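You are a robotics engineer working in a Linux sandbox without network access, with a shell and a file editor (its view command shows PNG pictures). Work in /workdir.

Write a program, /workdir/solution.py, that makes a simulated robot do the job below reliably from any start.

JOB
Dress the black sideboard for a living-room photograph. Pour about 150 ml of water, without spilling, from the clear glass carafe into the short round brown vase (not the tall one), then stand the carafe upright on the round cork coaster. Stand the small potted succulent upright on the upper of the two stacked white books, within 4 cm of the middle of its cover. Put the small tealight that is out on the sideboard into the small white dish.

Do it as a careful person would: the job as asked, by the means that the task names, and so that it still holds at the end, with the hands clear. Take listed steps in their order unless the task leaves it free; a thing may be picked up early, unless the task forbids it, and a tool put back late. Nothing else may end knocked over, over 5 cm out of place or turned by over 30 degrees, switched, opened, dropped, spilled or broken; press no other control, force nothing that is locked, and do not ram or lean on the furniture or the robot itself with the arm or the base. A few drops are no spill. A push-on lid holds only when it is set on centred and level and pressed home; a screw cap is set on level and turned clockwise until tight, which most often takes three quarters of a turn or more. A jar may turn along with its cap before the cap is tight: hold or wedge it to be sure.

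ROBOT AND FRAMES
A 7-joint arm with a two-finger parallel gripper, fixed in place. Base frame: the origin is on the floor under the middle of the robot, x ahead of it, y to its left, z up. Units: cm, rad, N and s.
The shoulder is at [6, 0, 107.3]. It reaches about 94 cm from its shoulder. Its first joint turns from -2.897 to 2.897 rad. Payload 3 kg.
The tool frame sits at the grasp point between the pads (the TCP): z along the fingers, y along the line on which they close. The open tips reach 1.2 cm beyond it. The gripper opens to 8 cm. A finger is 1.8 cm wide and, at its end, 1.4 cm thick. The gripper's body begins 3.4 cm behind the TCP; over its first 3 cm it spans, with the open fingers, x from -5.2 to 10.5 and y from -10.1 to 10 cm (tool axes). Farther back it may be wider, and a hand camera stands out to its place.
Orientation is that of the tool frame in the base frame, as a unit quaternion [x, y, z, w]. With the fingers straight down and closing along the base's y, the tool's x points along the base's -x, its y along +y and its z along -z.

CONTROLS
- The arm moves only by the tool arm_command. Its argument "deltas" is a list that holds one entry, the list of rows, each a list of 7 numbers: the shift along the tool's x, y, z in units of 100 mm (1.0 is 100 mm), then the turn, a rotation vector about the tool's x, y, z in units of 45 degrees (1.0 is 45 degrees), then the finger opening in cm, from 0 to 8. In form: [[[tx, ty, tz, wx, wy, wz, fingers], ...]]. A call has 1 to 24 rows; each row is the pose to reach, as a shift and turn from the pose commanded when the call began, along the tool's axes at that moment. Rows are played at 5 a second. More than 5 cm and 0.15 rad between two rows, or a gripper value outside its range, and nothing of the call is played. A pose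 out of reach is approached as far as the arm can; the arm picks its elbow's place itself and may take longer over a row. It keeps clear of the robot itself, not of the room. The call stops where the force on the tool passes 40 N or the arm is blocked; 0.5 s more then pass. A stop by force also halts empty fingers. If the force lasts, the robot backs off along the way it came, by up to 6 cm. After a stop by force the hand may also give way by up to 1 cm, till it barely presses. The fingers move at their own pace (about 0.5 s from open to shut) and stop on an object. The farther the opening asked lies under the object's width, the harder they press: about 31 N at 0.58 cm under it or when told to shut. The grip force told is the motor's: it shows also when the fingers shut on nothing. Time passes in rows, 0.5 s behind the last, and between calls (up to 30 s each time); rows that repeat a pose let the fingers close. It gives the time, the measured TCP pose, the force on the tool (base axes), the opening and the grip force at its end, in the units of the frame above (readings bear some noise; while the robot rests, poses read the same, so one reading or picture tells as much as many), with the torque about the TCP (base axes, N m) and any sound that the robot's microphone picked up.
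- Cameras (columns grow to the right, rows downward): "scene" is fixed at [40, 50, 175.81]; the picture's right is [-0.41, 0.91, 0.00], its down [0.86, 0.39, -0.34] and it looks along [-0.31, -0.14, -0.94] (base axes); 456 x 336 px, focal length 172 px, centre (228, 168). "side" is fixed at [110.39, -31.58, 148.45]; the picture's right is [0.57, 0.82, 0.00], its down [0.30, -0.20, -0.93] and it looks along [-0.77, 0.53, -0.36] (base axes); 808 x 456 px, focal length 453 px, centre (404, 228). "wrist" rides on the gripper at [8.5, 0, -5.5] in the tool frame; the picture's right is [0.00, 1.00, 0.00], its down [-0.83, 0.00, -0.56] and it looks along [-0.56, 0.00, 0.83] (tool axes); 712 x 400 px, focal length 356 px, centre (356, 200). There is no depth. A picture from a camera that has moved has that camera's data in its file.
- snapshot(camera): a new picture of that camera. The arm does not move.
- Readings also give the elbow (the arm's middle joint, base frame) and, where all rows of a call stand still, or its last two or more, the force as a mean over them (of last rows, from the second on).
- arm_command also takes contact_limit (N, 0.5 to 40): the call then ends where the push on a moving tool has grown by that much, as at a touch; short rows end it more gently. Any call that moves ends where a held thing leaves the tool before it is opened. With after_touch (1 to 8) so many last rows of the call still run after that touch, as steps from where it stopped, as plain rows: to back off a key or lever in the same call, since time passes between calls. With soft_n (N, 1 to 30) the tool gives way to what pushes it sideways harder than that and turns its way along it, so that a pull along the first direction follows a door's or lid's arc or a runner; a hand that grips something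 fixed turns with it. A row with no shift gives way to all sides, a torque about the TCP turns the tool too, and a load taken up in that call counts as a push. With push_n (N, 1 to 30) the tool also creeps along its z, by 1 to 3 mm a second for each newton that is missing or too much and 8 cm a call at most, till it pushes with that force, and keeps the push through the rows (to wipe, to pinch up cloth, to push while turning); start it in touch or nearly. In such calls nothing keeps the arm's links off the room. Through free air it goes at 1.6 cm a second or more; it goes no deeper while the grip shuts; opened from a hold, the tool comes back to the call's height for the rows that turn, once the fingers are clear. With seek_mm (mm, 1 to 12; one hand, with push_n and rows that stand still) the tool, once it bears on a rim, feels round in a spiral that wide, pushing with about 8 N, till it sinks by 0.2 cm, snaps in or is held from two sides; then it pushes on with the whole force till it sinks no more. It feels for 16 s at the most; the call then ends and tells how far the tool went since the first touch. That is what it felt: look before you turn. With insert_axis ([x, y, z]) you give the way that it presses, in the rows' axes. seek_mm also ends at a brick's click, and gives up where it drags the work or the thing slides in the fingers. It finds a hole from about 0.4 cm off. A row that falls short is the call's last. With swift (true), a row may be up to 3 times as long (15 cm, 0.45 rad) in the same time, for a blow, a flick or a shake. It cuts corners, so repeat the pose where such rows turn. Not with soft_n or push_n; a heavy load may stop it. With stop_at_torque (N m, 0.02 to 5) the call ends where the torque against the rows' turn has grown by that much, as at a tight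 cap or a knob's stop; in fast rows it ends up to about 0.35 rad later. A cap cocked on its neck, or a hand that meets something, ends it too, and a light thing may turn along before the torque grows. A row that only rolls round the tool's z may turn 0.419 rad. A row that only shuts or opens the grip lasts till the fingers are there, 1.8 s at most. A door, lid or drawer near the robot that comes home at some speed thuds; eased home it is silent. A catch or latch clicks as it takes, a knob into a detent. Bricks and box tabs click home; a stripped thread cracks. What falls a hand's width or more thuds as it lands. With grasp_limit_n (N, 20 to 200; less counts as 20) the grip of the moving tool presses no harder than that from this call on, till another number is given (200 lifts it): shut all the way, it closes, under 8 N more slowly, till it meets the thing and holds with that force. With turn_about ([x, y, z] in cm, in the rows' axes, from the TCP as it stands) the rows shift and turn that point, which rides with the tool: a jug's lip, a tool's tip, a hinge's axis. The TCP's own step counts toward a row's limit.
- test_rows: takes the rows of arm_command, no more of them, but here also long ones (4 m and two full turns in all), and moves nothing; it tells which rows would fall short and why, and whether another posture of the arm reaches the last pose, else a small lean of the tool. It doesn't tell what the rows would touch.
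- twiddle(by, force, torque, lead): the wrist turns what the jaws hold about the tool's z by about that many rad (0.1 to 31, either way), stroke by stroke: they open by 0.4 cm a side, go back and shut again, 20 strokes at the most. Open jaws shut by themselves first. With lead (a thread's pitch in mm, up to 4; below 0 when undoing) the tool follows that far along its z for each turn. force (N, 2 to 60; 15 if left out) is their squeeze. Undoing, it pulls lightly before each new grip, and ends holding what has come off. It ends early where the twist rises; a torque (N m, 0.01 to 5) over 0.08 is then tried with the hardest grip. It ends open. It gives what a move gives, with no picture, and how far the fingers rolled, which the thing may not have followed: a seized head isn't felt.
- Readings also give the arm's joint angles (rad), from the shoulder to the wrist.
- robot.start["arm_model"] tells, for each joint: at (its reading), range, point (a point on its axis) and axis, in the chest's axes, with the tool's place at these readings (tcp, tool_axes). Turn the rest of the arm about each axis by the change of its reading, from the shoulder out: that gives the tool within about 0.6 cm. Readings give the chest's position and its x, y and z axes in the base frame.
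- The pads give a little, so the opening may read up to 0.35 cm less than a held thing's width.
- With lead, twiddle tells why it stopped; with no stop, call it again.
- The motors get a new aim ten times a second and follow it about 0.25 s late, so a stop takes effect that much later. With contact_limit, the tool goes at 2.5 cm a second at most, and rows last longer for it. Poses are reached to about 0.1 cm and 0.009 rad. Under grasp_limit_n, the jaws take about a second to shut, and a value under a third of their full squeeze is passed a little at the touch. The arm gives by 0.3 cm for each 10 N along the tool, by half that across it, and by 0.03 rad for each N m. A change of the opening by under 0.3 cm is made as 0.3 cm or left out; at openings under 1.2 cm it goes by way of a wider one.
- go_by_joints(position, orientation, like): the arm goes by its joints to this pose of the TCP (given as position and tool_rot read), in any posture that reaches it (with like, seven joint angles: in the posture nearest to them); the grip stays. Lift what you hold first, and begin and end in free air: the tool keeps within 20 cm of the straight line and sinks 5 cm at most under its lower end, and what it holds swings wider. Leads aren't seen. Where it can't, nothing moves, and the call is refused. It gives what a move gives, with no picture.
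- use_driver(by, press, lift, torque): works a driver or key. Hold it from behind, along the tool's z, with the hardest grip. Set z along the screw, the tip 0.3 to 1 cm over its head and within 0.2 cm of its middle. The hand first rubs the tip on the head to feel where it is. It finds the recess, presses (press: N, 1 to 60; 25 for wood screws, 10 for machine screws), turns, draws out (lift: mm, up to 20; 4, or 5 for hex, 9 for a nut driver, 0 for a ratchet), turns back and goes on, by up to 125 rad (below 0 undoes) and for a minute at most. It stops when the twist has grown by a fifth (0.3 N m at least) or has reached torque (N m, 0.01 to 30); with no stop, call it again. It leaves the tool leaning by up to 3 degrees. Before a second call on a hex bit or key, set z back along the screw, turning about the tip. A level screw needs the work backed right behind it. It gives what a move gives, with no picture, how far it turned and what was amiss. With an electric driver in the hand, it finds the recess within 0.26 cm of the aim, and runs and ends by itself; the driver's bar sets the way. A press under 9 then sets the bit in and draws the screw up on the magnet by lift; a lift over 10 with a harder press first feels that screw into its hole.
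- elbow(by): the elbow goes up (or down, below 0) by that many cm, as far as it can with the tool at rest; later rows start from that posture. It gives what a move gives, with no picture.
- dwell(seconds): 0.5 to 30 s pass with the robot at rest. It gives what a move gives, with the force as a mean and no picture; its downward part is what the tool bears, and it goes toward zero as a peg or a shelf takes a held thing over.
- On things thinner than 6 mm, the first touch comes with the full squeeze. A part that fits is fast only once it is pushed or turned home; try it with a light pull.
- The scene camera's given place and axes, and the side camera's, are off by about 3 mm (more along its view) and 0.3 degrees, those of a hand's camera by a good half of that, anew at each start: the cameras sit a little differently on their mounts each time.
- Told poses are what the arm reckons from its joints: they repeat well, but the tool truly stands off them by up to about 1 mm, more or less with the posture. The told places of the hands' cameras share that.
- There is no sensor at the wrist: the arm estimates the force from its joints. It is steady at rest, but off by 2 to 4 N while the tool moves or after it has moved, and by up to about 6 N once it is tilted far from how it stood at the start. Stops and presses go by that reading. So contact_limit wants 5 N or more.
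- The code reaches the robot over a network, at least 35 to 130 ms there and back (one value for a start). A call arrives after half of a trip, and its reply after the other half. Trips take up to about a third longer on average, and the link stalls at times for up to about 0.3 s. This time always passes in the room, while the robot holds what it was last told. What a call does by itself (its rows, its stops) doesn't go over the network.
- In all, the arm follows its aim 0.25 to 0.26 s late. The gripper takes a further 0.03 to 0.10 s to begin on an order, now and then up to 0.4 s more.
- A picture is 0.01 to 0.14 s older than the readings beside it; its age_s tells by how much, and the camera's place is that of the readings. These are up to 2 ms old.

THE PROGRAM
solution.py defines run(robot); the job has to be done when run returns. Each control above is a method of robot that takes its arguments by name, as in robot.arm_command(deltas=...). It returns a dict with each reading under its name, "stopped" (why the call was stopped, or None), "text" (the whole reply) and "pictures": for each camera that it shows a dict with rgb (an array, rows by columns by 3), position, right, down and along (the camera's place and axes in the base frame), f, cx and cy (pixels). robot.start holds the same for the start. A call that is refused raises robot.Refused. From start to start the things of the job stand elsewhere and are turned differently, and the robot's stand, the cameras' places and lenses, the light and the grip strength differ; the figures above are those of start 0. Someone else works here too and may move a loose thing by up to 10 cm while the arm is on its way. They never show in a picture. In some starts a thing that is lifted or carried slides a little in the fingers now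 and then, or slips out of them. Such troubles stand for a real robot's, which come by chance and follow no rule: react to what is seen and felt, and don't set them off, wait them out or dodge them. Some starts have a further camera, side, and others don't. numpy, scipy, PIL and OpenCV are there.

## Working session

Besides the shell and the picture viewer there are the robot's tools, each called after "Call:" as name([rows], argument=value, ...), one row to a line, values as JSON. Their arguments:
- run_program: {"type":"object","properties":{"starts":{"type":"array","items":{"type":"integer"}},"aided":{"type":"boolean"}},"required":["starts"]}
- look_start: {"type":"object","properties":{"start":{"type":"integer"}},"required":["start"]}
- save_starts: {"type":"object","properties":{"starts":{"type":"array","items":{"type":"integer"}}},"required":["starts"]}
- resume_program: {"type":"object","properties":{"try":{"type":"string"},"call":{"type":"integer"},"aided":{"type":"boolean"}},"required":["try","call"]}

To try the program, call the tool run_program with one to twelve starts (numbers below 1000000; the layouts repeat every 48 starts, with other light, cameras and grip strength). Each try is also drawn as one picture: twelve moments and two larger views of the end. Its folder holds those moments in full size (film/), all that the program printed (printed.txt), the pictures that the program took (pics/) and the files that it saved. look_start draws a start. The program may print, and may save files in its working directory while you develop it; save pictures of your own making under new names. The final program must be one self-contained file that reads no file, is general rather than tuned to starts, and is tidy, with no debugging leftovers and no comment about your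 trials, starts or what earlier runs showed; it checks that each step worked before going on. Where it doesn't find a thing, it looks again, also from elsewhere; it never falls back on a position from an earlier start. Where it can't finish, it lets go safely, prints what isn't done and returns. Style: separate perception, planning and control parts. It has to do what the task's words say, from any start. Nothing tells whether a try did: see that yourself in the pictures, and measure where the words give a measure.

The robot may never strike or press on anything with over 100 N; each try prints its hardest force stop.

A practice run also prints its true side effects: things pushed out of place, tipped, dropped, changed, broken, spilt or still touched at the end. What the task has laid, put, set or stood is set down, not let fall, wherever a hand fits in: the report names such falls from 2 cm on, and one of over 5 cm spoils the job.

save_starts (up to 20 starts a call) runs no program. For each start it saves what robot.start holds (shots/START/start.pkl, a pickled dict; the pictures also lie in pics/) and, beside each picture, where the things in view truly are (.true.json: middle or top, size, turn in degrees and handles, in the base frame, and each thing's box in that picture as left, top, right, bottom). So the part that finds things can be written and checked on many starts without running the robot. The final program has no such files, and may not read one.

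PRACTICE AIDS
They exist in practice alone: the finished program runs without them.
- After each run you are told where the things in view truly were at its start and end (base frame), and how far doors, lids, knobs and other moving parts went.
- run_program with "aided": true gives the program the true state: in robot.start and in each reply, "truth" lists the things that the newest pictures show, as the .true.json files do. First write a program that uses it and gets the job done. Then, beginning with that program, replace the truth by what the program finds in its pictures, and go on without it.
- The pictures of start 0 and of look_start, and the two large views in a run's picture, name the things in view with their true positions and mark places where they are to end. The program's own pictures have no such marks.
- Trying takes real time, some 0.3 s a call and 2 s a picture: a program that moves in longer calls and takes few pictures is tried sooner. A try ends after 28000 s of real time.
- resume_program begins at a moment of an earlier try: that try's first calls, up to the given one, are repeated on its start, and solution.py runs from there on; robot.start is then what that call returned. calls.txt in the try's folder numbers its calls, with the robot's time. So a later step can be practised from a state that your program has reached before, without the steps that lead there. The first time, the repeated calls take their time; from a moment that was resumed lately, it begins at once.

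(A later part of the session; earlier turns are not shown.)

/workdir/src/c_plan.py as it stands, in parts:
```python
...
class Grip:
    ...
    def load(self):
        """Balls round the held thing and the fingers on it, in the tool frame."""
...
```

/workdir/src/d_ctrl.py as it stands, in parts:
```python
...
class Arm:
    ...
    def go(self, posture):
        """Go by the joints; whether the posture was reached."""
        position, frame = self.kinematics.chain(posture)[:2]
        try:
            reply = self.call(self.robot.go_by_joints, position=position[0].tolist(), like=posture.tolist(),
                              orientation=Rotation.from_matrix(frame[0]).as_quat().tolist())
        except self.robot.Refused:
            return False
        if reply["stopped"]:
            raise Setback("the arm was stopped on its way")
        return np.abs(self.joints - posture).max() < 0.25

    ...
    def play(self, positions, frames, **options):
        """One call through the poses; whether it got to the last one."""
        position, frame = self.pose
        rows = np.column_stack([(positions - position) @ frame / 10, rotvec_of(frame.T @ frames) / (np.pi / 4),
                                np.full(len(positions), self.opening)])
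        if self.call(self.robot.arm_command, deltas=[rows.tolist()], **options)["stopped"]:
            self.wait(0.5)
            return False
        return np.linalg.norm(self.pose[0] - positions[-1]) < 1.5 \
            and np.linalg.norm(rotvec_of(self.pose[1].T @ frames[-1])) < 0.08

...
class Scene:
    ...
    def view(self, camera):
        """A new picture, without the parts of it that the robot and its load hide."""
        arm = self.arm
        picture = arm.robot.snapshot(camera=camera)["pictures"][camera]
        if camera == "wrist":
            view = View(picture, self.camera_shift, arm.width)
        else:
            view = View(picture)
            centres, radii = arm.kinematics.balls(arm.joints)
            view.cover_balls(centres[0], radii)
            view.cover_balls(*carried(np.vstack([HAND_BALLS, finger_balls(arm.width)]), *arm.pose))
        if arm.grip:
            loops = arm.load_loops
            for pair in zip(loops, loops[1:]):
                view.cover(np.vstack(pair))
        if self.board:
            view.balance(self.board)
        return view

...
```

Call:
run_program(starts=[205,206,207,208,209,210,211,212,213,214,216,217])

```text
start 205: the program ran to its end; ended at 334 s after 315 calls; force stops 0; side effects: none; picture: runs/036_start205/film.png
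truly, at the start (base frame, cm): carafe middle [44.0, 10.5, 110.8], turned -122.0 degrees; round vase middle [59.4, 64.2, 106.7], turned 96.0 degrees; coaster middle [65.5, 11.6, 98.5], turned -109.0 degrees; succulent middle [56.7, -7.5, 103.4], turned -1.0 degrees; travel guide middle [54.9, 40.9, 102.7], turned -86.0 degrees; tealight middle [43.5, -21.3, 99.0], turned 22.0 degrees; trinket dish middle [70.2, -8.2, 99.4], turned 37.0 degrees
truly, at the end (base frame, cm): carafe middle [65.5, 11.6, 111.4], turned -95.0 degrees; round vase middle [59.4, 64.2, 106.7], turned 95.0 degrees; coaster middle [65.5, 11.6, 98.5], turned -109.0 degrees; succulent middle [54.9, 41.0, 109.4], turned 17.0 degrees; travel guide middle [54.9, 40.9, 102.7], turned -86.0 degrees; tealight middle [70.2, -8.1, 99.8], turned 30.0 degrees; trinket dish middle [70.2, -8.2, 99.4], turned 37.0 degrees
truly, parts that move: travel guide cover turns from 0 (shut) to 178 (open) degrees: -0 at the start, -0 to -0 on the way, -0 at the end; gardening book cover turns from 0 (shut) to 178 (open) degrees: -0 at the start, -0 to -0 on the way, -0 at the end; top drawer slides from 0 (shut) to 300 (open) mm: 0 at the start, 0 to 0 on the way, 0 at the end; radio volume knob turns from 0 (shut) to 270 (open) degrees: 0 at the start, 0 to 0 on the way, 0 at the end; radio tuning knob turns from 0 (shut) to 270 (open) degrees: 0 at the start, 0 to 0 on the way, 0 at the end
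Done, with about 150 ml poured.

start 206: the program ran to its end; ended at 315 s after 291 calls; force stops 0; side effects: none; picture: runs/036_start206/film.png
truly, at the start (base frame, cm): carafe middle [49.0, 11.4, 110.8], turned 160.0 degrees; round vase middle [50.9, 66.9, 106.7], turned 22.0 degrees; coaster middle [68.0, 17.6, 98.5], turned 0.0 degrees; succulent middle [57.6, -8.9, 103.4], turned 80.0 degrees; travel guide middle [54.9, 42.6, 102.7], turned -86.0 degrees; tealight middle [45.2, -23.5, 99.0], turned 14.0 degrees; trinket dish middle [73.4, 1.8, 99.4], turned 69.0 degrees
truly, at the end (base frame, cm): carafe middle [68.2, 17.6, 111.4], turned 119.0 degrees; round vase middle [50.9, 66.9, 106.7], turned 22.0 degrees; coaster middle [68.0, 17.6, 98.5], turned 0.0 degrees; succulent middle [54.6, 42.6, 109.4], turned 131.0 degrees; travel guide middle [54.9, 42.6, 102.7], turned -86.0 degrees; tealight middle [73.2, 2.0, 99.8], turned 33.0 degrees; trinket dish middle [73.4, 1.8, 99.4], turned 69.0 degrees
truly, parts that move: travel guide cover turns from 0 (shut) to 178 (open) degrees: -0 at the start, -0 to -0 on the way, -0 at the end; gardening book cover turns from 0 (shut) to 178 (open) degrees: -0 at the start, -0 to -0 on the way, -0 at the end; radio volume knob turns from 0 (shut) to 270 (open) degrees: 0 at the start, 0 to 0 on the way, 0 at the end; radio tuning knob turns from 0 (shut) to 270 (open) degrees: 0 at the start, 0 to 0 on the way, 0 at the end
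Done, with about 153 ml poured.

start 207: the program ran to its end; ended at 294 s after 278 calls; force stops 0; side effects: none; picture: runs/036_start207/film.png
truly, at the start (base frame, cm): carafe middle [55.0, 12.4, 110.8], turned 0.0 degrees; round vase middle [56.8, 60.9, 106.7], turned -1.0 degrees; coaster middle [73.0, 12.4, 98.5], turned 0.0 degrees; succulent middle [53.0, -0.6, 103.4], turned 171.0 degrees; travel guide middle [59.9, 37.4, 102.7], turned -86.0 degrees; tealight middle [48.2, -15.5, 99.0], turned 21.0 degrees; trinket dish middle [79.4, -7.2, 99.4], turned -156.0 degrees
truly, at the end (base frame, cm): carafe middle [72.8, 12.3, 111.4], turned -32.0 degrees; round vase middle [56.8, 60.9, 106.7], turned -1.0 degrees; coaster middle [73.0, 12.4, 98.5], turned 0.0 degrees; succulent middle [60.0, 37.3, 109.4], turned -168.0 degrees; travel guide middle [59.9, 37.4, 102.7], turned -86.0 degrees; tealight middle [79.2, -7.2, 99.8], turned 80.0 degrees; trinket dish middle [79.4, -7.2, 99.4], turned -156.0 degrees
truly, parts that move: travel guide cover turns from 0 (shut) to 178 (open) degrees: -0 at the start, -0 to -0 on the way, -0 at the end; gardening book cover turns from 0 (shut) to 178 (open) degrees: -0 at the start, -0 to -0 on the way, -0 at the end; radio volume knob turns from 0 (shut) to 270 (open) degrees: 0 at the start, 0 to 0 on the way, 0 at the end; top drawer slides from 0 (shut) to 300 (open) mm: 0 at the start, 0 to 0 on the way, 0 at the end; radio tuning knob turns from 0 (shut) to 270 (open) degrees: 0 at the start, 0 to 0 on the way, 0 at the end
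Done, with about 145 ml poured.

start 208: the program ran to its end; ended at 311 s after 291 calls; force stops 0; side effects: none; picture: runs/036_start208/film.png
truly, at the start (base frame, cm): carafe middle [45.0, 13.5, 110.8], turned 0.0 degrees; round vase middle [45.5, 63.3, 106.7], turned 87.0 degrees; coaster middle [63.0, 13.5, 98.5], turned 0.0 degrees; succulent middle [39.4, -3.4, 103.4], turned -153.0 degrees; travel guide middle [49.9, 38.5, 102.7], turned -86.0 degrees; tealight middle [38.1, -30.3, 99.0], turned 7.0 degrees; trinket dish middle [64.8, -6.9, 99.4], turned 84.0 degrees
truly, at the end (base frame, cm): carafe middle [63.3, 13.7, 111.4], turned -57.0 degrees; round vase middle [45.5, 63.3, 106.7], turned 87.0 degrees; coaster middle [63.0, 13.5, 98.5], turned 0.0 degrees; succulent middle [50.1, 38.9, 109.4], turned -91.0 degrees; travel guide middle [49.9, 38.5, 102.7], turned -86.0 degrees; tealight middle [64.7, -6.7, 99.8], turned 58.0 degrees; trinket dish middle [64.8, -6.9, 99.4], turned 84.0 degrees
truly, parts that move: radio volume knob turns from 0 (shut) to 270 (open) degrees: 0 at the start, 0 to 0 on the way, 0 at the end; radio tuning knob turns from 0 (shut) to 270 (open) degrees: 0 at the start, 0 to 0 on the way, 0 at the end; travel guide cover turns from 0 (shut) to 178 (open) degrees: -0 at the start, -0 to -0 on the way, -0 at the end; gardening book cover turns from 0 (shut) to 178 (open) degrees: -0 at the start, -0 to -0 on the way, -0 at the end; top drawer slides from 0 (shut) to 300 (open) mm: 0 at the start, 0 to 0 on the way, 0 at the end
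Done, with about 149 ml poured.

start 209: the program ran to its end; ended at 340 s after 333 calls; force stops 0; side effects: none; picture: runs/036_start209/film.png
truly, at the start (base frame, cm): carafe middle [44.8, 36.6, 110.8], turned -96.0 degrees; round vase middle [23.5, 83.7, 106.7], turned -124.0 degrees; coaster middle [55.7, 55.3, 98.5], turned 76.0 degrees; succulent middle [60.5, 23.1, 103.4], turned -128.0 degrees; travel guide middle [29.5, 55.1, 102.7], turned -41.0 degrees; tealight middle [69.2, 4.0, 99.0], turned 128.0 degrees; trinket dish middle [75.9, 31.1, 99.4], turned -67.0 degrees
truly, at the end (base frame, cm): carafe middle [55.8, 55.9, 111.4], turned -65.0 degrees; round vase middle [23.5, 83.7, 106.7], turned -124.0 degrees; coaster middle [55.7, 55.2, 98.5], turned 76.0 degrees; succulent middle [29.5, 55.1, 109.4], turned -69.0 degrees; travel guide middle [29.5, 55.1, 102.7], turned -41.0 degrees; tealight middle [76.1, 31.1, 99.8], turned 118.0 degrees; trinket dish middle [75.9, 31.1, 99.4], turned -67.0 degrees
truly, parts that move: travel guide cover turns from 0 (shut) to 178 (open) degrees: -0 at the start, -0 to -0 on the way, -0 at the end; gardening book cover turns from 0 (shut) to 178 (open) degrees: -0 at the start, -0 to -0 on the way, -0 at the end; radio volume knob turns from 0 (shut) to 270 (open) degrees: 0 at the start, 0 to 0 on the way, 0 at the end; radio tuning knob turns from 0 (shut) to 270 (open) degrees: 0 at the start, 0 to 0 on the way, 0 at the end
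Done, with about 150 ml poured.

start 210: the program ran to its end; ended at 346 s after 351 calls; force stops 0; side effects: none; picture: runs/036_start210/film.png
truly, at the start (base frame, cm): carafe middle [51.6, 32.5, 110.8], turned -21.0 degrees; round vase middle [7.2, 75.4, 106.7], turned 130.0 degrees; coaster middle [63.5, 49.1, 98.5], turned -172.0 degrees; succulent middle [64.6, 9.6, 103.4], turned 2.0 degrees; travel guide middle [24.4, 60.3, 102.7], turned -41.0 degrees; tealight middle [54.9, 16.1, 99.0], turned -67.0 degrees; trinket dish middle [67.1, 27.8, 99.4], turned -135.0 degrees
truly, at the end (base frame, cm): carafe middle [63.3, 48.2, 111.4], turned -19.0 degrees; round vase middle [7.2, 75.4, 106.7], turned 130.0 degrees; coaster middle [63.5, 49.3, 98.5], turned -172.0 degrees; succulent middle [24.4, 60.7, 109.4], turned 50.0 degrees; travel guide middle [24.4, 60.3, 102.7], turned -41.0 degrees; tealight middle [67.0, 27.7, 99.8], turned -91.0 degrees; trinket dish middle [67.1, 27.8, 99.4], turned -134.0 degrees
truly, parts that move: travel guide cover turns from 0 (shut) to 178 (open) degrees: -0 at the start, -0 to -0 on the way, -0 at the end; gardening book cover turns from 0 (shut) to 178 (open) degrees: -0 at the start, -0 to -0 on the way, -0 at the end; radio volume knob turns from 0 (shut) to 270 (open) degrees: 0 at the start, 0 to 0 on the way, 0 at the end; radio tuning knob turns from 0 (shut) to 270 (open) degrees: 0 at the start, 0 to 0 on the way, 0 at the end; top drawer slides from 0 (shut) to 300 (open) mm: 0 at the start, 0 to 0 on the way, 0 at the end
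Done, with about 151 ml poured.

start 211: the program ran to its end; ended at 376 s after 368 calls; force stops 0; side effects: none; picture: runs/036_start211/film.png
truly, at the start (base frame, cm): carafe middle [50.0, 13.9, 110.8], turned 0.0 degrees; round vase middle [68.0, 64.4, 106.7], turned 83.0 degrees; coaster middle [68.0, 13.9, 98.5], turned 0.0 degrees; succulent middle [51.0, -28.3, 103.4], turned 110.0 degrees; travel guide middle [54.9, 38.9, 102.7], turned -86.0 degrees; tealight middle [52.3, -17.7, 99.0], turned -28.0 degrees; trinket dish middle [69.1, -1.0, 99.4], turned 104.0 degrees
truly, at the end (base frame, cm): carafe middle [68.2, 13.8, 111.4], turned 3.0 degrees; round vase middle [68.0, 64.4, 106.7], turned 83.0 degrees; coaster middle [68.0, 13.9, 98.5], turned 0.0 degrees; succulent middle [54.9, 39.0, 109.4], turned 137.0 degrees; travel guide middle [54.9, 38.9, 102.7], turned -86.0 degrees; tealight middle [69.1, -1.0, 99.8], turned 124.0 degrees; trinket dish middle [69.1, -1.0, 99.4], turned 104.0 degrees
truly, parts that move: travel guide cover turns from 0 (shut) to 178 (open) degrees: -0 at the start, -0 to -0 on the way, -0 at the end; gardening book cover turns from 0 (shut) to 178 (open) degrees: -0 at the start, -0 to -0 on the way, -0 at the end; top drawer slides from 0 (shut) to 300 (open) mm: 0 at the start, 0 to 0 on the way, 0 at the end; radio volume knob turns from 0 (shut) to 270 (open) degrees: 0 at the start, 0 to 0 on the way, 0 at the end; radio tuning knob turns from 0 (shut) to 270 (open) degrees: 0 at the start, 0 to 0 on the way, 0 at the end
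Setback: the succulent slipped out of the fingers.
Done, with about 151 ml poured.

start 212: the program ran to its end; ended at 281 s after 276 calls; force stops 0; side effects: none; picture: runs/036_start212/film.png
truly, at the start (base frame, cm): carafe middle [39.2, 27.8, 110.8], turned 119.0 degrees; round vase middle [10.5, 66.3, 106.7], turned -35.0 degrees; coaster middle [59.3, 42.1, 98.5], turned 136.0 degrees; succulent middle [55.9, 11.6, 103.4], turned -63.0 degrees; travel guide middle [27.3, 50.3, 102.7], turned -41.0 degrees; tealight middle [56.8, 24.4, 99.0], turned 34.0 degrees; trinket dish middle [69.1, 27.6, 99.4], turned -22.0 degrees
truly, at the end (base frame, cm): carafe middle [59.4, 42.0, 111.4], turned 88.0 degrees; round vase middle [10.5, 66.3, 106.7], turned -35.0 degrees; coaster middle [59.2, 42.1, 98.5], turned 136.0 degrees; succulent middle [27.5, 50.2, 109.4], turned -25.0 degrees; travel guide middle [27.3, 50.3, 102.7], turned -41.0 degrees; tealight middle [69.3, 27.6, 99.8], turned 77.0 degrees; trinket dish middle [69.1, 27.6, 99.4], turned -22.0 degrees
truly, parts that move: travel guide cover turns from 0 (shut) to 178 (open) degrees: -0 at the start, -0 to -0 on the way, -0 at the end; gardening book cover turns from 0 (shut) to 178 (open) degrees: -0 at the start, -0 to -0 on the way, -0 at the end; top drawer slides from 0 (shut) to 300 (open) mm: 0 at the start, 0 to 0 on the way, 0 at the end; radio volume knob turns from 0 (shut) to 270 (open) degrees: 0 at the start, 0 to 0 on the way, 0 at the end; radio tuning knob turns from 0 (shut) to 270 (open) degrees: 0 at the start, 0 to 0 on the way, 0 at the end
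Done, with about 148 ml poured.

start 213: the program ran to its end; ended at 328 s after 327 calls; force stops 0; side effects: none; picture: runs/036_start213/film.png
truly, at the start (base frame, cm): carafe middle [29.0, 25.2, 110.8], turned -37.0 degrees; round vase middle [-1.6, 62.3, 106.7], turned 27.0 degrees; coaster middle [41.0, 40.4, 98.5], turned -163.0 degrees; succulent middle [47.4, 11.0, 103.4], turned 101.0 degrees; travel guide middle [20.7, 49.8, 102.7], turned -41.0 degrees; tealight middle [50.9, 23.0, 99.0], turned -71.0 degrees; trinket dish middle [62.4, 36.5, 99.4], turned 132.0 degrees
truly, at the end (base frame, cm): carafe middle [40.8, 40.5, 111.4], turned -54.0 degrees; round vase middle [-1.6, 62.3, 106.7], turned 27.0 degrees; coaster middle [41.0, 40.4, 98.5], turned -163.0 degrees; succulent middle [20.7, 49.6, 109.4], turned 161.0 degrees; travel guide middle [20.7, 49.8, 102.7], turned -41.0 degrees; tealight middle [62.2, 36.3, 99.8], turned -95.0 degrees; trinket dish middle [62.4, 36.5, 99.4], turned 132.0 degrees
truly, parts that move: travel guide cover turns from 0 (shut) to 178 (open) degrees: -0 at the start, -0 to -0 on the way, -0 at the end; gardening book cover turns from 0 (shut) to 178 (open) degrees: -0 at the start, -0 to -0 on the way, -0 at the end; top drawer slides from 0 (shut) to 300 (open) mm: 0 at the start, 0 to 0 on the way, 0 at the end; radio volume knob turns from 0 (shut) to 270 (open) degrees: 0 at the start, 0 to 0 on the way, 0 at the end; radio tuning knob turns from 0 (shut) to 270 (open) degrees: 0 at the start, 0 to 0 on the way, 0 at the end
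Done, with about 150 ml poured.

start 214: the program ran to its end; ended at 317 s after 283 calls; force stops 0; side effects: none; picture: runs/036_start214/film.png
truly, at the start (base frame, cm): carafe middle [55.9, 7.6, 110.8], turned 112.0 degrees; round vase middle [53.1, 58.8, 106.7], turned -8.0 degrees; coaster middle [71.7, 10.6, 98.5], turned 65.0 degrees; succulent middle [43.4, -19.2, 103.4], turned -140.0 degrees; travel guide middle [62.8, 35.0, 102.7], turned -86.0 degrees; tealight middle [68.4, -19.8, 99.0], turned -53.0 degrees; trinket dish middle [71.1, -8.7, 99.4], turned 110.0 degrees
truly, at the end (base frame, cm): carafe middle [71.7, 10.6, 111.4], turned 93.0 degrees; round vase middle [53.1, 58.8, 106.7], turned -9.0 degrees; coaster middle [71.7, 10.6, 98.5], turned 65.0 degrees; succulent middle [62.6, 34.9, 109.4], turned -126.0 degrees; travel guide middle [62.8, 35.0, 102.7], turned -86.0 degrees; tealight middle [70.5, -8.5, 99.8], turned 2.0 degrees; trinket dish middle [71.1, -8.7, 99.4], turned 110.0 degrees
truly, parts that move: travel guide cover turns from 0 (shut) to 178 (open) degrees: -0 at the start, -0 to -0 on the way, -0 at the end; gardening book cover turns from 0 (shut) to 178 (open) degrees: -0 at the start, -0 to -0 on the way, -0 at the end; radio volume knob turns from 0 (shut) to 270 (open) degrees: 0 at the start, 0 to 0 on the way, 0 at the end; radio tuning knob turns from 0 (shut) to 270 (open) degrees: 0 at the start, 0 to 0 on the way, 0 at the end; top drawer slides from 0 (shut) to 300 (open) mm: 0 at the start, 0 to 0 on the way, 0 at the end
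Done, with about 151 ml poured.

start 216: the program ran to its end; ended at 422 s after 412 calls; force stops 0; side effects: none; picture: runs/036_start216/film.png
truly, at the start (base frame, cm): carafe middle [58.3, 27.9, 110.8], turned -132.0 degrees; round vase middle [18.2, 70.2, 106.7], turned -136.0 degrees; coaster middle [62.9, 45.5, 98.5], turned -130.0 degrees; succulent middle [69.4, 13.9, 103.4], turned 132.0 degrees; travel guide middle [32.2, 52.4, 102.7], turned -41.0 degrees; tealight middle [88.5, -2.2, 99.0], turned 93.0 degrees; trinket dish middle [74.7, 33.2, 99.4], turned -47.0 degrees
truly, at the end (base frame, cm): carafe middle [63.1, 45.3, 111.4], turned -85.0 degrees; round vase middle [18.2, 70.2, 106.7], turned -136.0 degrees; coaster middle [62.9, 45.5, 98.5], turned -130.0 degrees; succulent middle [32.3, 52.4, 109.4], turned -177.0 degrees; travel guide middle [32.2, 52.4, 102.7], turned -41.0 degrees; tealight middle [74.6, 33.0, 99.8], turned 105.0 degrees; trinket dish middle [74.7, 33.1, 99.4], turned -48.0 degrees
truly, parts that move: radio volume knob turns from 0 (shut) to 270 (open) degrees: 0 at the start, 0 to 0 on the way, 0 at the end; radio tuning knob turns from 0 (shut) to 270 (open) degrees: 0 at the start, 0 to 0 on the way, 0 at the end; travel guide cover turns from 0 (shut) to 178 (open) degrees: -0 at the start, -0 to -0 on the way, -0 at the end; gardening book cover turns from 0 (shut) to 178 (open) degrees: -0 at the start, -0 to -0 on the way, -0 at the end; top drawer slides from 0 (shut) to 300 (open) mm: 0 at the start, 0 to 0 on the way, 0 at the end
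Setback: the radio moved.
Setback: the radio moved.
Setback: there is no free way to the succulent.
Setback: there is no free way to the succulent.
Setback: there is no free way to the succulent.
Setback: there is no free way to the succulent.
Setback: there is no free way to the succulent.
Setback: there is no free way to the succulent.
Setback: there is no free way to the succulent.
Setback: there is no free way to the succulent.
Setback: there is no free way to the tealight.
Setback: the radio moved.
Done, with about 151 ml poured.

start 217: the program ran to its end; ended at 460 s after 443 calls; force stops 1, the hardest at 42 N; side effects: white book was pushed out of place; picture: runs/036_start217/film.png
truly, at the start (base frame, cm): carafe middle [43.2, -0.3, 110.8], turned 173.0 degrees; round vase middle [46.6, 54.5, 106.7], turned -176.0 degrees; coaster middle [63.0, 4.7, 98.5], turned 0.0 degrees; succulent middle [41.6, -25.6, 103.4], turned 150.0 degrees; travel guide middle [49.9, 29.7, 102.7], turned -86.0 degrees; tealight middle [40.5, -45.9, 99.0], turned 10.0 degrees; trinket dish middle [63.4, -8.9, 99.4], turned -113.0 degrees
truly, at the end (base frame, cm): carafe middle [63.9, 3.9, 111.4], turned 168.0 degrees; round vase middle [46.5, 54.8, 106.7], turned -176.0 degrees; coaster middle [63.7, 3.9, 98.5], turned 0.0 degrees; succulent middle [48.1, 35.8, 109.4], turned -166.0 degrees; travel guide middle [49.3, 35.8, 102.7], turned -72.0 degrees; tealight middle [62.2, -10.0, 99.8], turned 78.0 degrees; trinket dish middle [62.2, -9.8, 99.4], turned -120.0 degrees
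truly, parts that move: radio volume knob turns from 0 (shut) to 270 (open) degrees: 0 at the start, 0 to 0 on the way, 0 at the end; radio tuning knob turns from 0 (shut) to 270 (open) degrees: 0 at the start, 0 to 0 on the way, 0 at the end; travel guide cover turns from 0 (shut) to 178 (open) degrees: -0 at the start, -0 to -0 on the way, -0 at the end; gardening book cover turns from 0 (shut) to 178 (open) degrees: -0 at the start, -0 to -0 on the way, -0 at the end; top drawer slides from 0 (shut) to 300 (open) mm: 0 at the start, 0 to 0 on the way, 0 at the end
Setback: the arm was stopped on its way.
Setback: the books moved.
Setback: the carafe is not where it was.
Setback: the carafe is not where it was.
Setback: there is no free way to the carafe.
Setback: the succulent moved.
Setback: the tealight is not where it was.
Done, with about 146 ml poured.
```

View /workdir/runs/036_start217/film.png

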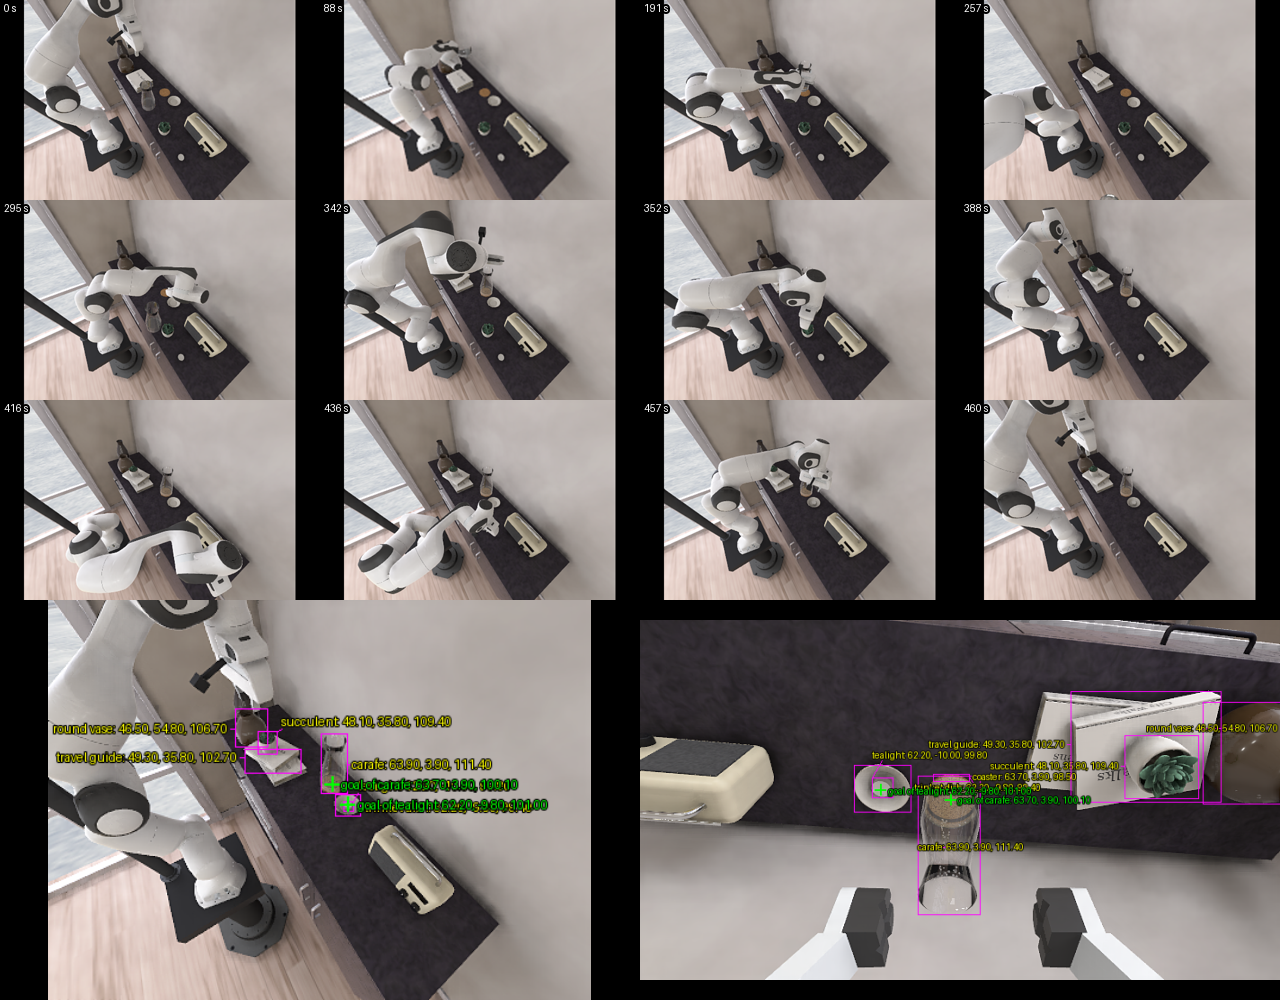

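```bash
cd /workdir && head -75 runs/036_start217/calls.txt | sed 's/ s / /; s/snapshot/S/; s/go_by_joints/GO/; s/arm_command/ARM/' | tr '\n' ';'; echo; ls runs/036_start217/pics | grep png | head -50 | sed 's/.png//' | tr '\n' ' '
```

```text
1 0.1 S;2 2.0 GO;3 2.1 S;4 4.0 GO;5 4.0 S;6 6.0 GO;7 6.0 S;8 8.0 GO;9 8.1 S;10 18.8 GO;11 18.9 S;12 18.9 S;13 21.2 GO;14 21.2 S;15 21.3 S;16 23.7 GO;17 23.8 S;18 23.8 S;19 26.7 GO;20 26.8 S;21 26.8 S;22 27.6 S;23 34.1 GO;24 34.2 S;25 34.2 S;26 36.5 GO;27 36.5 S;28 36.6 S;29 38.9 GO;30 38.9 S;31 39.0 S;32 41.2 GO;33 41.3 S;34 41.3 S;35 43.9 GO;36 43.9 S;37 44.0 S;38 46.6 ARM;39 46.7 S;40 46.8 S;41 49.4 ARM;42 49.5 S;43 49.5 S;44 52.9 ARM;45 52.9 S;46 56.1 ARM;47 57.6 ARM;48 61.6 ARM;49 61.7 S;50 61.9 S;51 66.1 ARM;52 66.3 S;53 66.5 S;54 67.5 ARM;55 67.5 S;56 67.8 S;57 71.9 ARM;58 72.0 S;59 72.2 S;60 76.2 ARM;61 76.3 S;62 78.1 ARM;63 79.2 dwell;64 79.2 S;65 80.3 dwell;66 80.4 S;67 81.5 dwell;68 82.2 ARM;69 83.2 dwell;70 83.3 S;71 84.4 dwell;72 84.4 S;73 85.5 dwell;74 86.2 ARM;75 87.3 dwell;
000_scene 000_side 000_wrist 001_scene 003_wrist 005_wrist 008_wrist 010_wrist 013_wrist 014_scene 016_wrist 017_scene 019_wrist 020_scene 022_wrist 023_scene 024_wrist 027_wrist 028_scene 030_wrist 031_scene 033_wrist 034_scene 036_wrist 037_scene 039_wrist 040_scene 042_wrist 043_scene 045_wrist 046_scene 048_wrist 054_wrist 055_scene 057_wrist 058_scene 060_wrist 061_scene 063_wrist 064_scene 066_wrist 070_wrist 072_wrist 077_wrist 079_wrist 083_wrist 086_wrist 090_wrist 092_wrist 097_wrist 
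```

```bash
cd /workdir && awk '$2>165 && $2<300' runs/036_start217/calls.txt | sed 's/ s / /; s/snapshot/S/; s/go_by_joints/GO/; s/arm_command/ARM/' | tr '\n' ';'; echo; python3 - <<'E'
import glob,json
from PIL import Image, ImageDraw
d='runs/036_start217/pics/'
fs=[f for f in sorted(glob.glob(d+'*_scene.png')) if int(f[-13:-10])>100][:9]
im=Image.new('RGB',(3*456,3*336))
for i,f in enumerate(fs):
    p=Image.open(f).convert('RGB'); w,h=p.size; p=p.crop((40,20,340,241)).resize((456,336),Image.LANCZOS); ImageDraw.Draw(p).text((4,4),f[-13:-4],fill=(255,0,0)); im.paste(p,(i%3*456,i//3*336))
im.save('/tmp/m217.png')
lo,hi=int(fs[0][-13:-10])-2,int(fs[-1][-13:-10])
for f in sorted(glob.glob(d+'*_wrist*.json')):
    n=int(f.split('/')[-1][:3])
    if lo<=n<=hi:
        j=json.load(open(f)); print(n,[round(x,1) for x in j['position']],[round(x,2) for x in j['along']])
E
```

```text
178 165.6 dwell;179 166.7 dwell;180 167.7 dwell;181 168.7 dwell;182 169.5 ARM;183 170.5 dwell;184 170.6 S;185 171.7 dwell;186 171.7 S;187 172.8 dwell;188 173.9 dwell;189 175.4 ARM;190 177.0 dwell;191 182.3 ARM;192 183.4 ARM;193 183.4 S;194 183.7 S;195 187.8 ARM;196 187.8 S;197 188.1 S;198 190.6 ARM;199 190.7 S;200 190.9 S;201 191.1 S;202 193.7 ARM;203 197.1 ARM;204 198.1 dwell;205 199.7 ARM;206 199.7 S;207 201.8 ARM;208 201.8 S;209 202.8 ARM;210 202.9 S;211 206.4 ARM;212 207.4 dwell;213 210.0 ARM;214 211.9 ARM;215 214.2 GO;216 214.3 S;217 214.3 S;218 215.1 S;219 216.9 GO;220 216.9 S;221 217.2 S;222 218.4 S;223 220.8 GO;224 220.8 S;225 220.9 S;226 222.2 S;227 224.2 GO;228 224.2 S;229 224.3 S;230 224.8 S;231 226.6 GO;232 226.6 S;233 226.7 S;234 227.5 S;235 229.0 GO;236 229.1 S;237 229.1 S;238 229.8 S;239 231.6 GO;240 231.7 S;241 231.7 S;242 232.5 S;243 235.4 GO;244 235.5 S;245 235.6 S;246 238.9 GO;247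 238.9 S;248 239.0 S;249 242.5 GO;250 242.6 S;251 242.6 S;252 243.2 S;253 244.9 GO;254 245.0 S;255 245.1 S;256 245.8 S;257 247.8 GO;258 247.8 S;259 247.9 S;260 248.9 S;261 250.9 GO;262 250.9 S;263 251.0 S;264 252.0 S;265 256.7 GO;266 256.8 S;267 256.9 S;268 258.9 GO;269 258.9 S;270 259.0 S;271 260.9 ARM;272 261.0 S;273 261.1 S;274 263.1 GO;275 263.1 S;276 263.2 S;277 264.1 S;278 265.9 GO;279 265.9 S;280 266.0 S;281 267.0 S;282 269.6 GO;283 269.6 S;284 269.7 S;285 270.3 S;286 272.0 GO;287 272.1 S;288 272.1 S;289 273.0 S;290 275.1 GO;291 275.2 S;292 275.2 S;293 276.8 S;294 278.7 GO;295 278.7 S;296 278.8 S;297 279.3 S;298 283.9 GO;299 283.9 S;300 284.0 S;301 286.1 ARM;302 286.2 S;303 286.2 S;304 292.0 GO;305 292.1 S;306 292.1 S;307 295.2 GO;308 295.2 S;309 295.3 S;310 295.6 S;311 298.3 GO;312 298.3 S;313 298.4 S;314 298.8 S;
214 [43.6, 27.7, 137.9] [0.29, 0.84, -0.46]
217 [56.7, 1.3, 139.1] [0.74, 0.47, -0.49]
220 [56.5, 1.1, 131.9] [0.74, 0.52, -0.44]
222 [56.5, 1.1, 131.9] [0.74, 0.52, -0.44]
227 [56.6, 1.2, 127.6] [0.74, 0.5, -0.45]
230 [56.9, 1.1, 126.0] [0.74, 0.51, -0.45]
232 [57.1, 0.8, 126.1] [0.74, 0.5, -0.45]
239 [39.0, -19.1, 148.6] [0.48, 0.47, -0.74]
241 [39.0, -19.1, 148.6] [0.48, 0.47, -0.74]
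243 [47.9, -10.4, 157.1] [0.31, 0.3, -0.9]
245 [47.9, -10.4, 156.9] [0.31, 0.3, -0.9]
247 [39.0, -19.1, 148.7] [0.47, 0.47, -0.75]
249 [39.1, -19.1, 148.7] [0.47, 0.47, -0.75]
251 [23.0, -51.3, 135.4] [0.66, -0.09, -0.74]
253 [23.0, -51.3, 135.4] [0.66, -0.09, -0.74]
255 [23.0, -32.9, 135.5] [0.65, 0.15, -0.74]
257 [23.0, -33.0, 135.4] [0.65, 0.15, -0.75]
259 [32.0, -18.9, 135.5] [0.46, 0.48, -0.74]
```

View /tmp/m217.png

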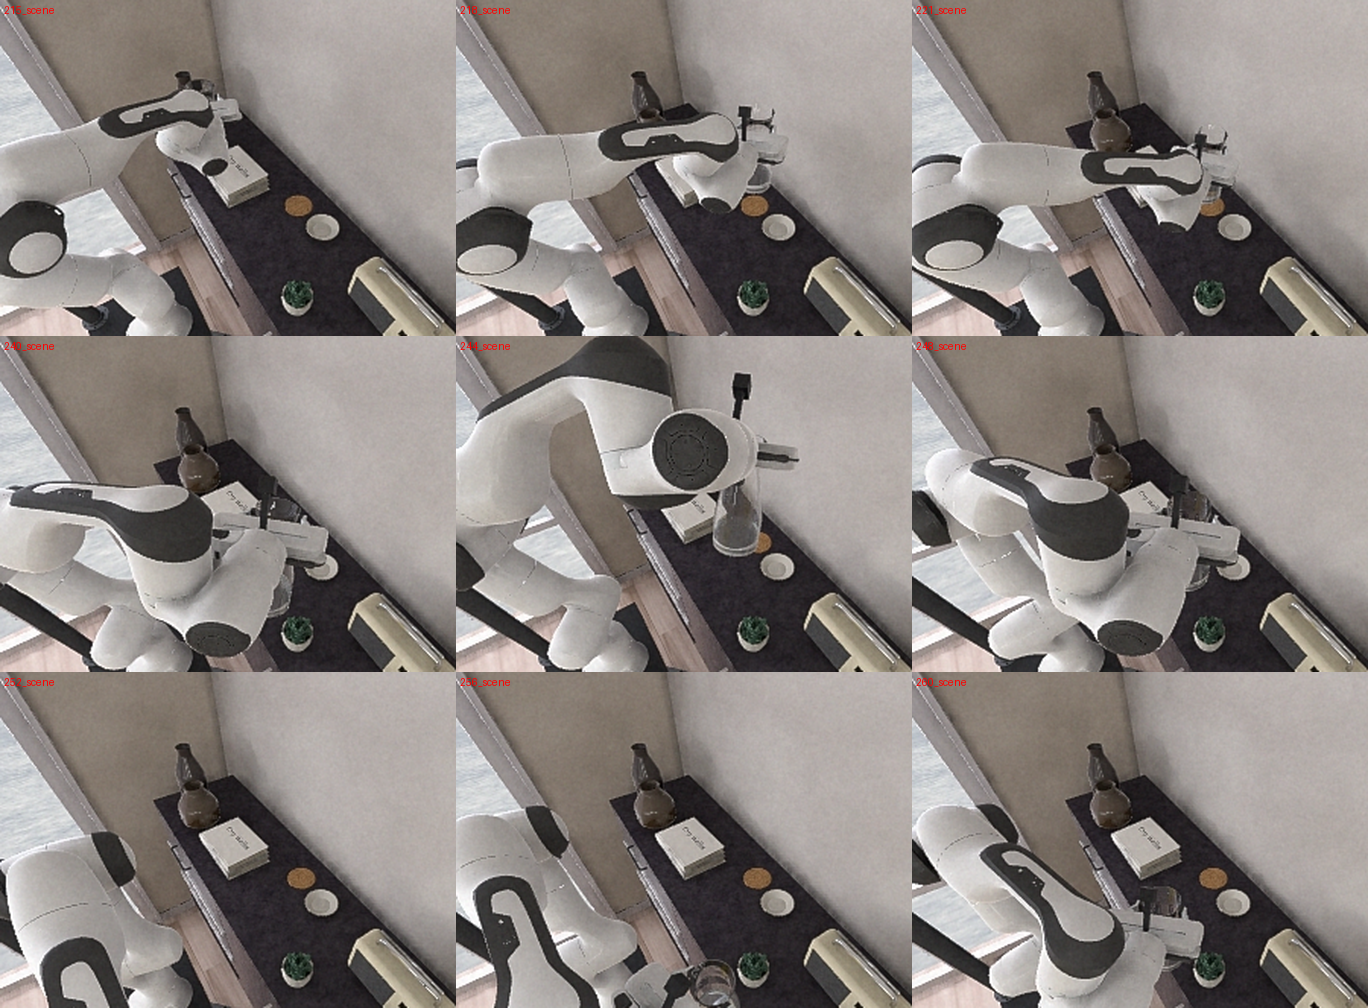

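```bash
cd /workdir && python3 - <<'E'
from PIL import Image, ImageDraw
d='runs/036_start217/pics/'
names=['048_wrist','222_wrist','227_wrist','230_wrist','232_wrist','239_wrist']
im=Image.new('RGB',(2*640,3*360))
for i,n in enumerate(names):
    p=Image.open(d+n+'.png').convert('RGB').resize((640,360)); ImageDraw.Draw(p).text((4,4),n,fill=(255,255,0)); im.paste(p,(i%2*640,i//2*360))
im.save('/tmp/m217w.png')
E
cat > solution.py <<'E'
def run(robot):
    s = robot.start
    print({k: s.get(k) for k in ("stopped", "position", "tool_rot", "force", "moment", "width", "grip_force", "joint angles")})
E
grep -n -A42 "^def rim_slide" src/b_perc.py | cut -d- -f2- | head -50
```

```text
402:def rim_slide(view, position, frame, grip, random):
    """The shift and turn of the carafe's rim, in its own axes, from where a grip at a pose would have it; or None."""
    middle = position + frame @ grip.in_tool(SHAPES["carafe"].height * UP)

    def score(slides, edges):
        flat = slides.reshape(-1, 6)
        points = RIM @ turn(-flat[:, 3:])[:, None] + flat[:, None, None, :3]
        pixels = view.project(middle + points @ (grip.frame @ frame.T))[0] @ [1, 1j]
        tangents = np.roll(pixels, 1, 2) - np.roll(pixels, -1, 2)
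        row, col = np.rint(pixels.imag).astype(int), np.rint(pixels.real).astype(int)
        within, lengths = (row >= 0) & (col >= 0) & (row < edges.shape[0]) & (col < edges.shape[1]), np.abs(tangents)
        along = (edges[row * within, col * within] * tangents.conj() ** 2).real / lengths
        return ((along * within).sum((1, 2)) / (lengths * (0.7 * within + 0.3)).sum((1, 2))).reshape(slides.shape[:-1])

    slides = np.mgrid[-1:1.6:0.25, -0.6:0.7:0.2, -4.25:1.1:0.25, 0:1, -0.12:0.13:0.06, 0:1].reshape(6, -1).T
    slides = np.vstack([np.zeros((8, 6)), slides[np.argsort(-score(slides, view.edge_field(7)))]])
    for chains, blur in ((40, 5), (24, 3), (12, 1.8), (6, 1.0)):
        slides, edges = slides[:chains], view.edge_field(blur)
        for _ in range(4):
            tries = slides + 0.014 * blur * random.normal(0, [1, 0.6, 1, 0.15, 0.25, 0], (480 // chains, chains, 6))
            tries[0] = slides
            scores = score(tries, edges)
            slides = tries[scores.argmax(0), np.arange(chains)][np.argsort(-scores.max(0))]
    return (slides[0, :3], turn(slides[0, 3:])) if scores.max() > 0.28 else None


class PourGauge:
    """Estimates the water poured, by weighting many guesses.

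    The arm's force reading has a bias that drifts and that changes with each move, so it shows only the flow while
    the arm rests. The camera tells when the flow sets in, and a model of the flow over the lip bridges the moves.
    """
    COUNT = 40000
    RATE = 0.3   # the flow over the lip, as a share of the excess per second
    NOISE = 1.5  # typical change of the reading from one weighing to the next, in ml

    def __init__(self, time, degrees, random):
        self.time, self.degrees, self.random = time, degrees, random
        self.excess = random.uniform(-950, 0, self.COUNT)  # ml above what the tilted carafe can hold
        self.size = random.normal(1, 0.03, self.COUNT)
        self.rate = self.RATE * random.lognormal(0, 0.1, self.COUNT)
        self.total, self.misfit = np.zeros((2, self.COUNT))
        self.force, self.samples = np.zeros(3), 0
```

View /tmp/m217w.png

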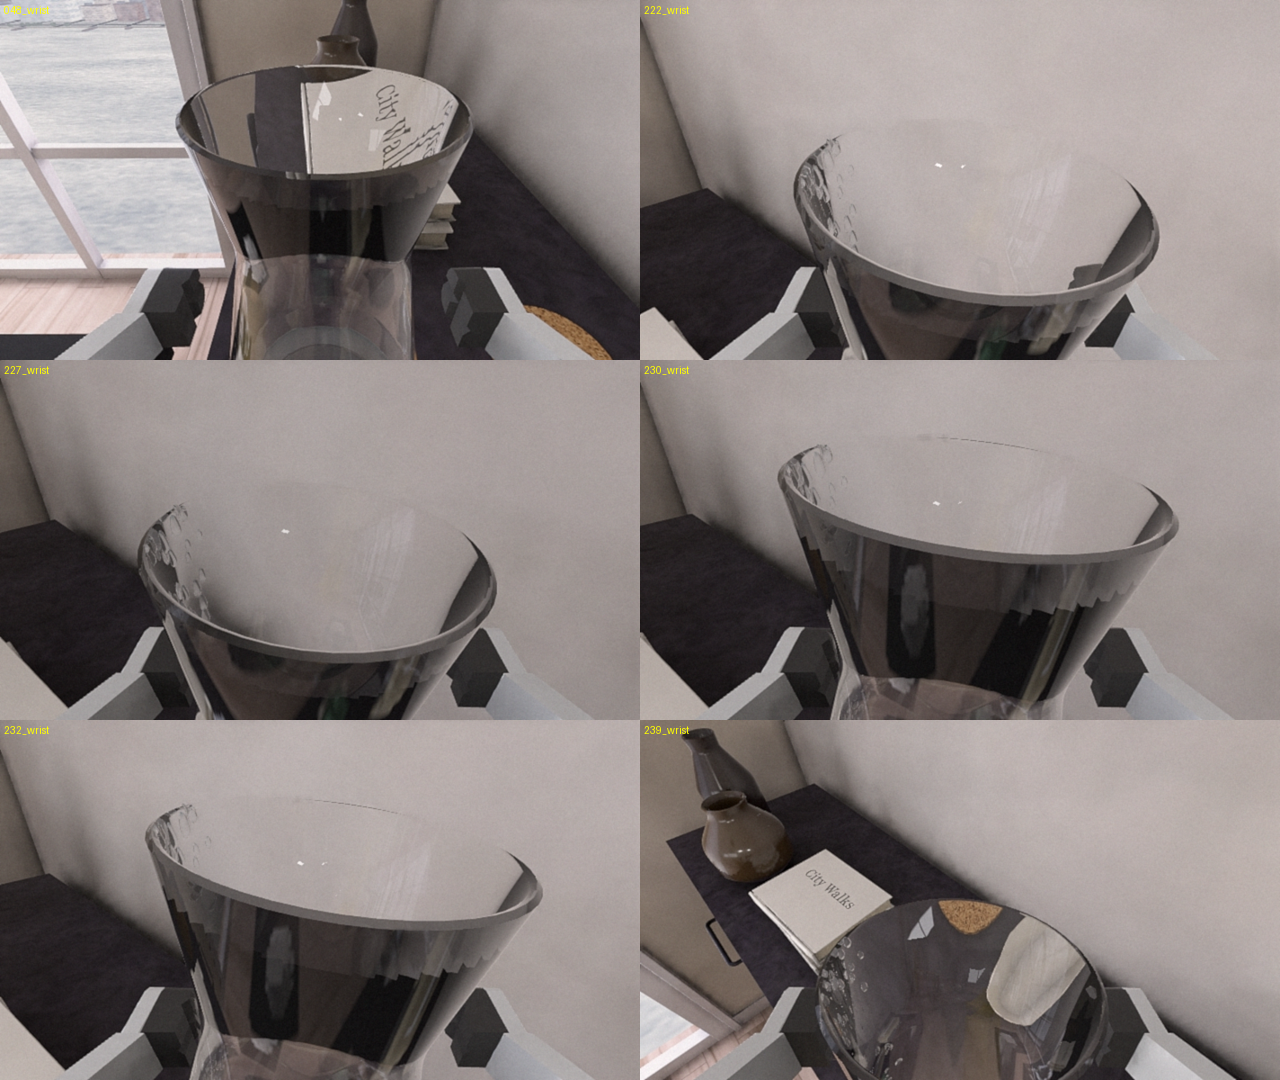

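Call:
resume_program(try="036_start217", call=211)

```text
start 217: the program ran to its end; ended at 206 s after 0 calls; force stops 1, the hardest at 42 N; side effects: carafe is still touched; picture: runs/037_start217/film.png
truly, at the start (base frame, cm): carafe middle [43.2, -0.3, 110.8], turned 173.0 degrees; round vase middle [46.6, 54.5, 106.7], turned -176.0 degrees; coaster middle [63.0, 4.7, 98.5], turned 0.0 degrees; succulent middle [41.6, -25.6, 103.4], turned 150.0 degrees; travel guide middle [49.9, 29.7, 102.7], turned -86.0 degrees; tealight middle [40.5, -45.9, 99.0], turned 10.0 degrees; trinket dish middle [63.4, -8.9, 99.4], turned -113.0 degrees
truly, at the end (base frame, cm): carafe middle [64.0, 5.4, 111.7], turned 113.0 degrees; round vase middle [46.6, 54.5, 106.7], turned -176.0 degrees; coaster middle [63.6, 4.3, 98.5], turned -1.0 degrees; succulent middle [41.6, -25.6, 103.4], turned 150.0 degrees; travel guide middle [49.9, 29.7, 102.7], turned -86.0 degrees; tealight middle [40.5, -45.9, 99.0], turned 10.0 degrees; trinket dish middle [63.4, -8.9, 99.4], turned -113.0 degrees; travel guide cover middle [50.2, 29.7, 104.0], turned to -0.0 degrees (shut 0.0, open 178.0); gardening book cover middle [50.2, 29.7, 101.0], turned to -0.0 degrees (shut 0.0, open 178.0); gardening book middle [49.8, 29.7, 99.7], turned -90.0 degrees
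truly, parts that move: radio volume knob turns from 0 (shut) to 270 (open) degrees: 0 at the start, 0 to 0 on the way, 0 at the end; radio tuning knob turns from 0 (shut) to 270 (open) degrees: 0 at the start, 0 to 0 on the way, 0 at the end; travel guide cover turns from 0 (shut) to 178 (open) degrees: -0 at the start, -0 to -0 on the way, -0 at the end; gardening book cover turns from 0 (shut) to 178 (open) degrees: -0 at the start, -0 to -0 on the way, -0 at the end; top drawer slides from 0 (shut) to 300 (open) mm: 0 at the start, 0 to 0 on the way, 0 at the end
{'stopped': 'stopped in row 14: the force on the tool passed its limit at 42 N (the readings are from after the stop); the commanded pose is now the measured one', 'position': [63.06, 4.55, 116.08], 'tool_rot': [0.619, 0.223, 0.721, -0.217], 'force': [-1.0, 1.0, 6.8], 'moment': [0.42, 0.12, -0.14], 'width': 8.02, 'grip_force': 0.3, 'joint angles': [0.075, -0.169, -0.182, 2.463, 2.272, 1.08, 0.538]}
```

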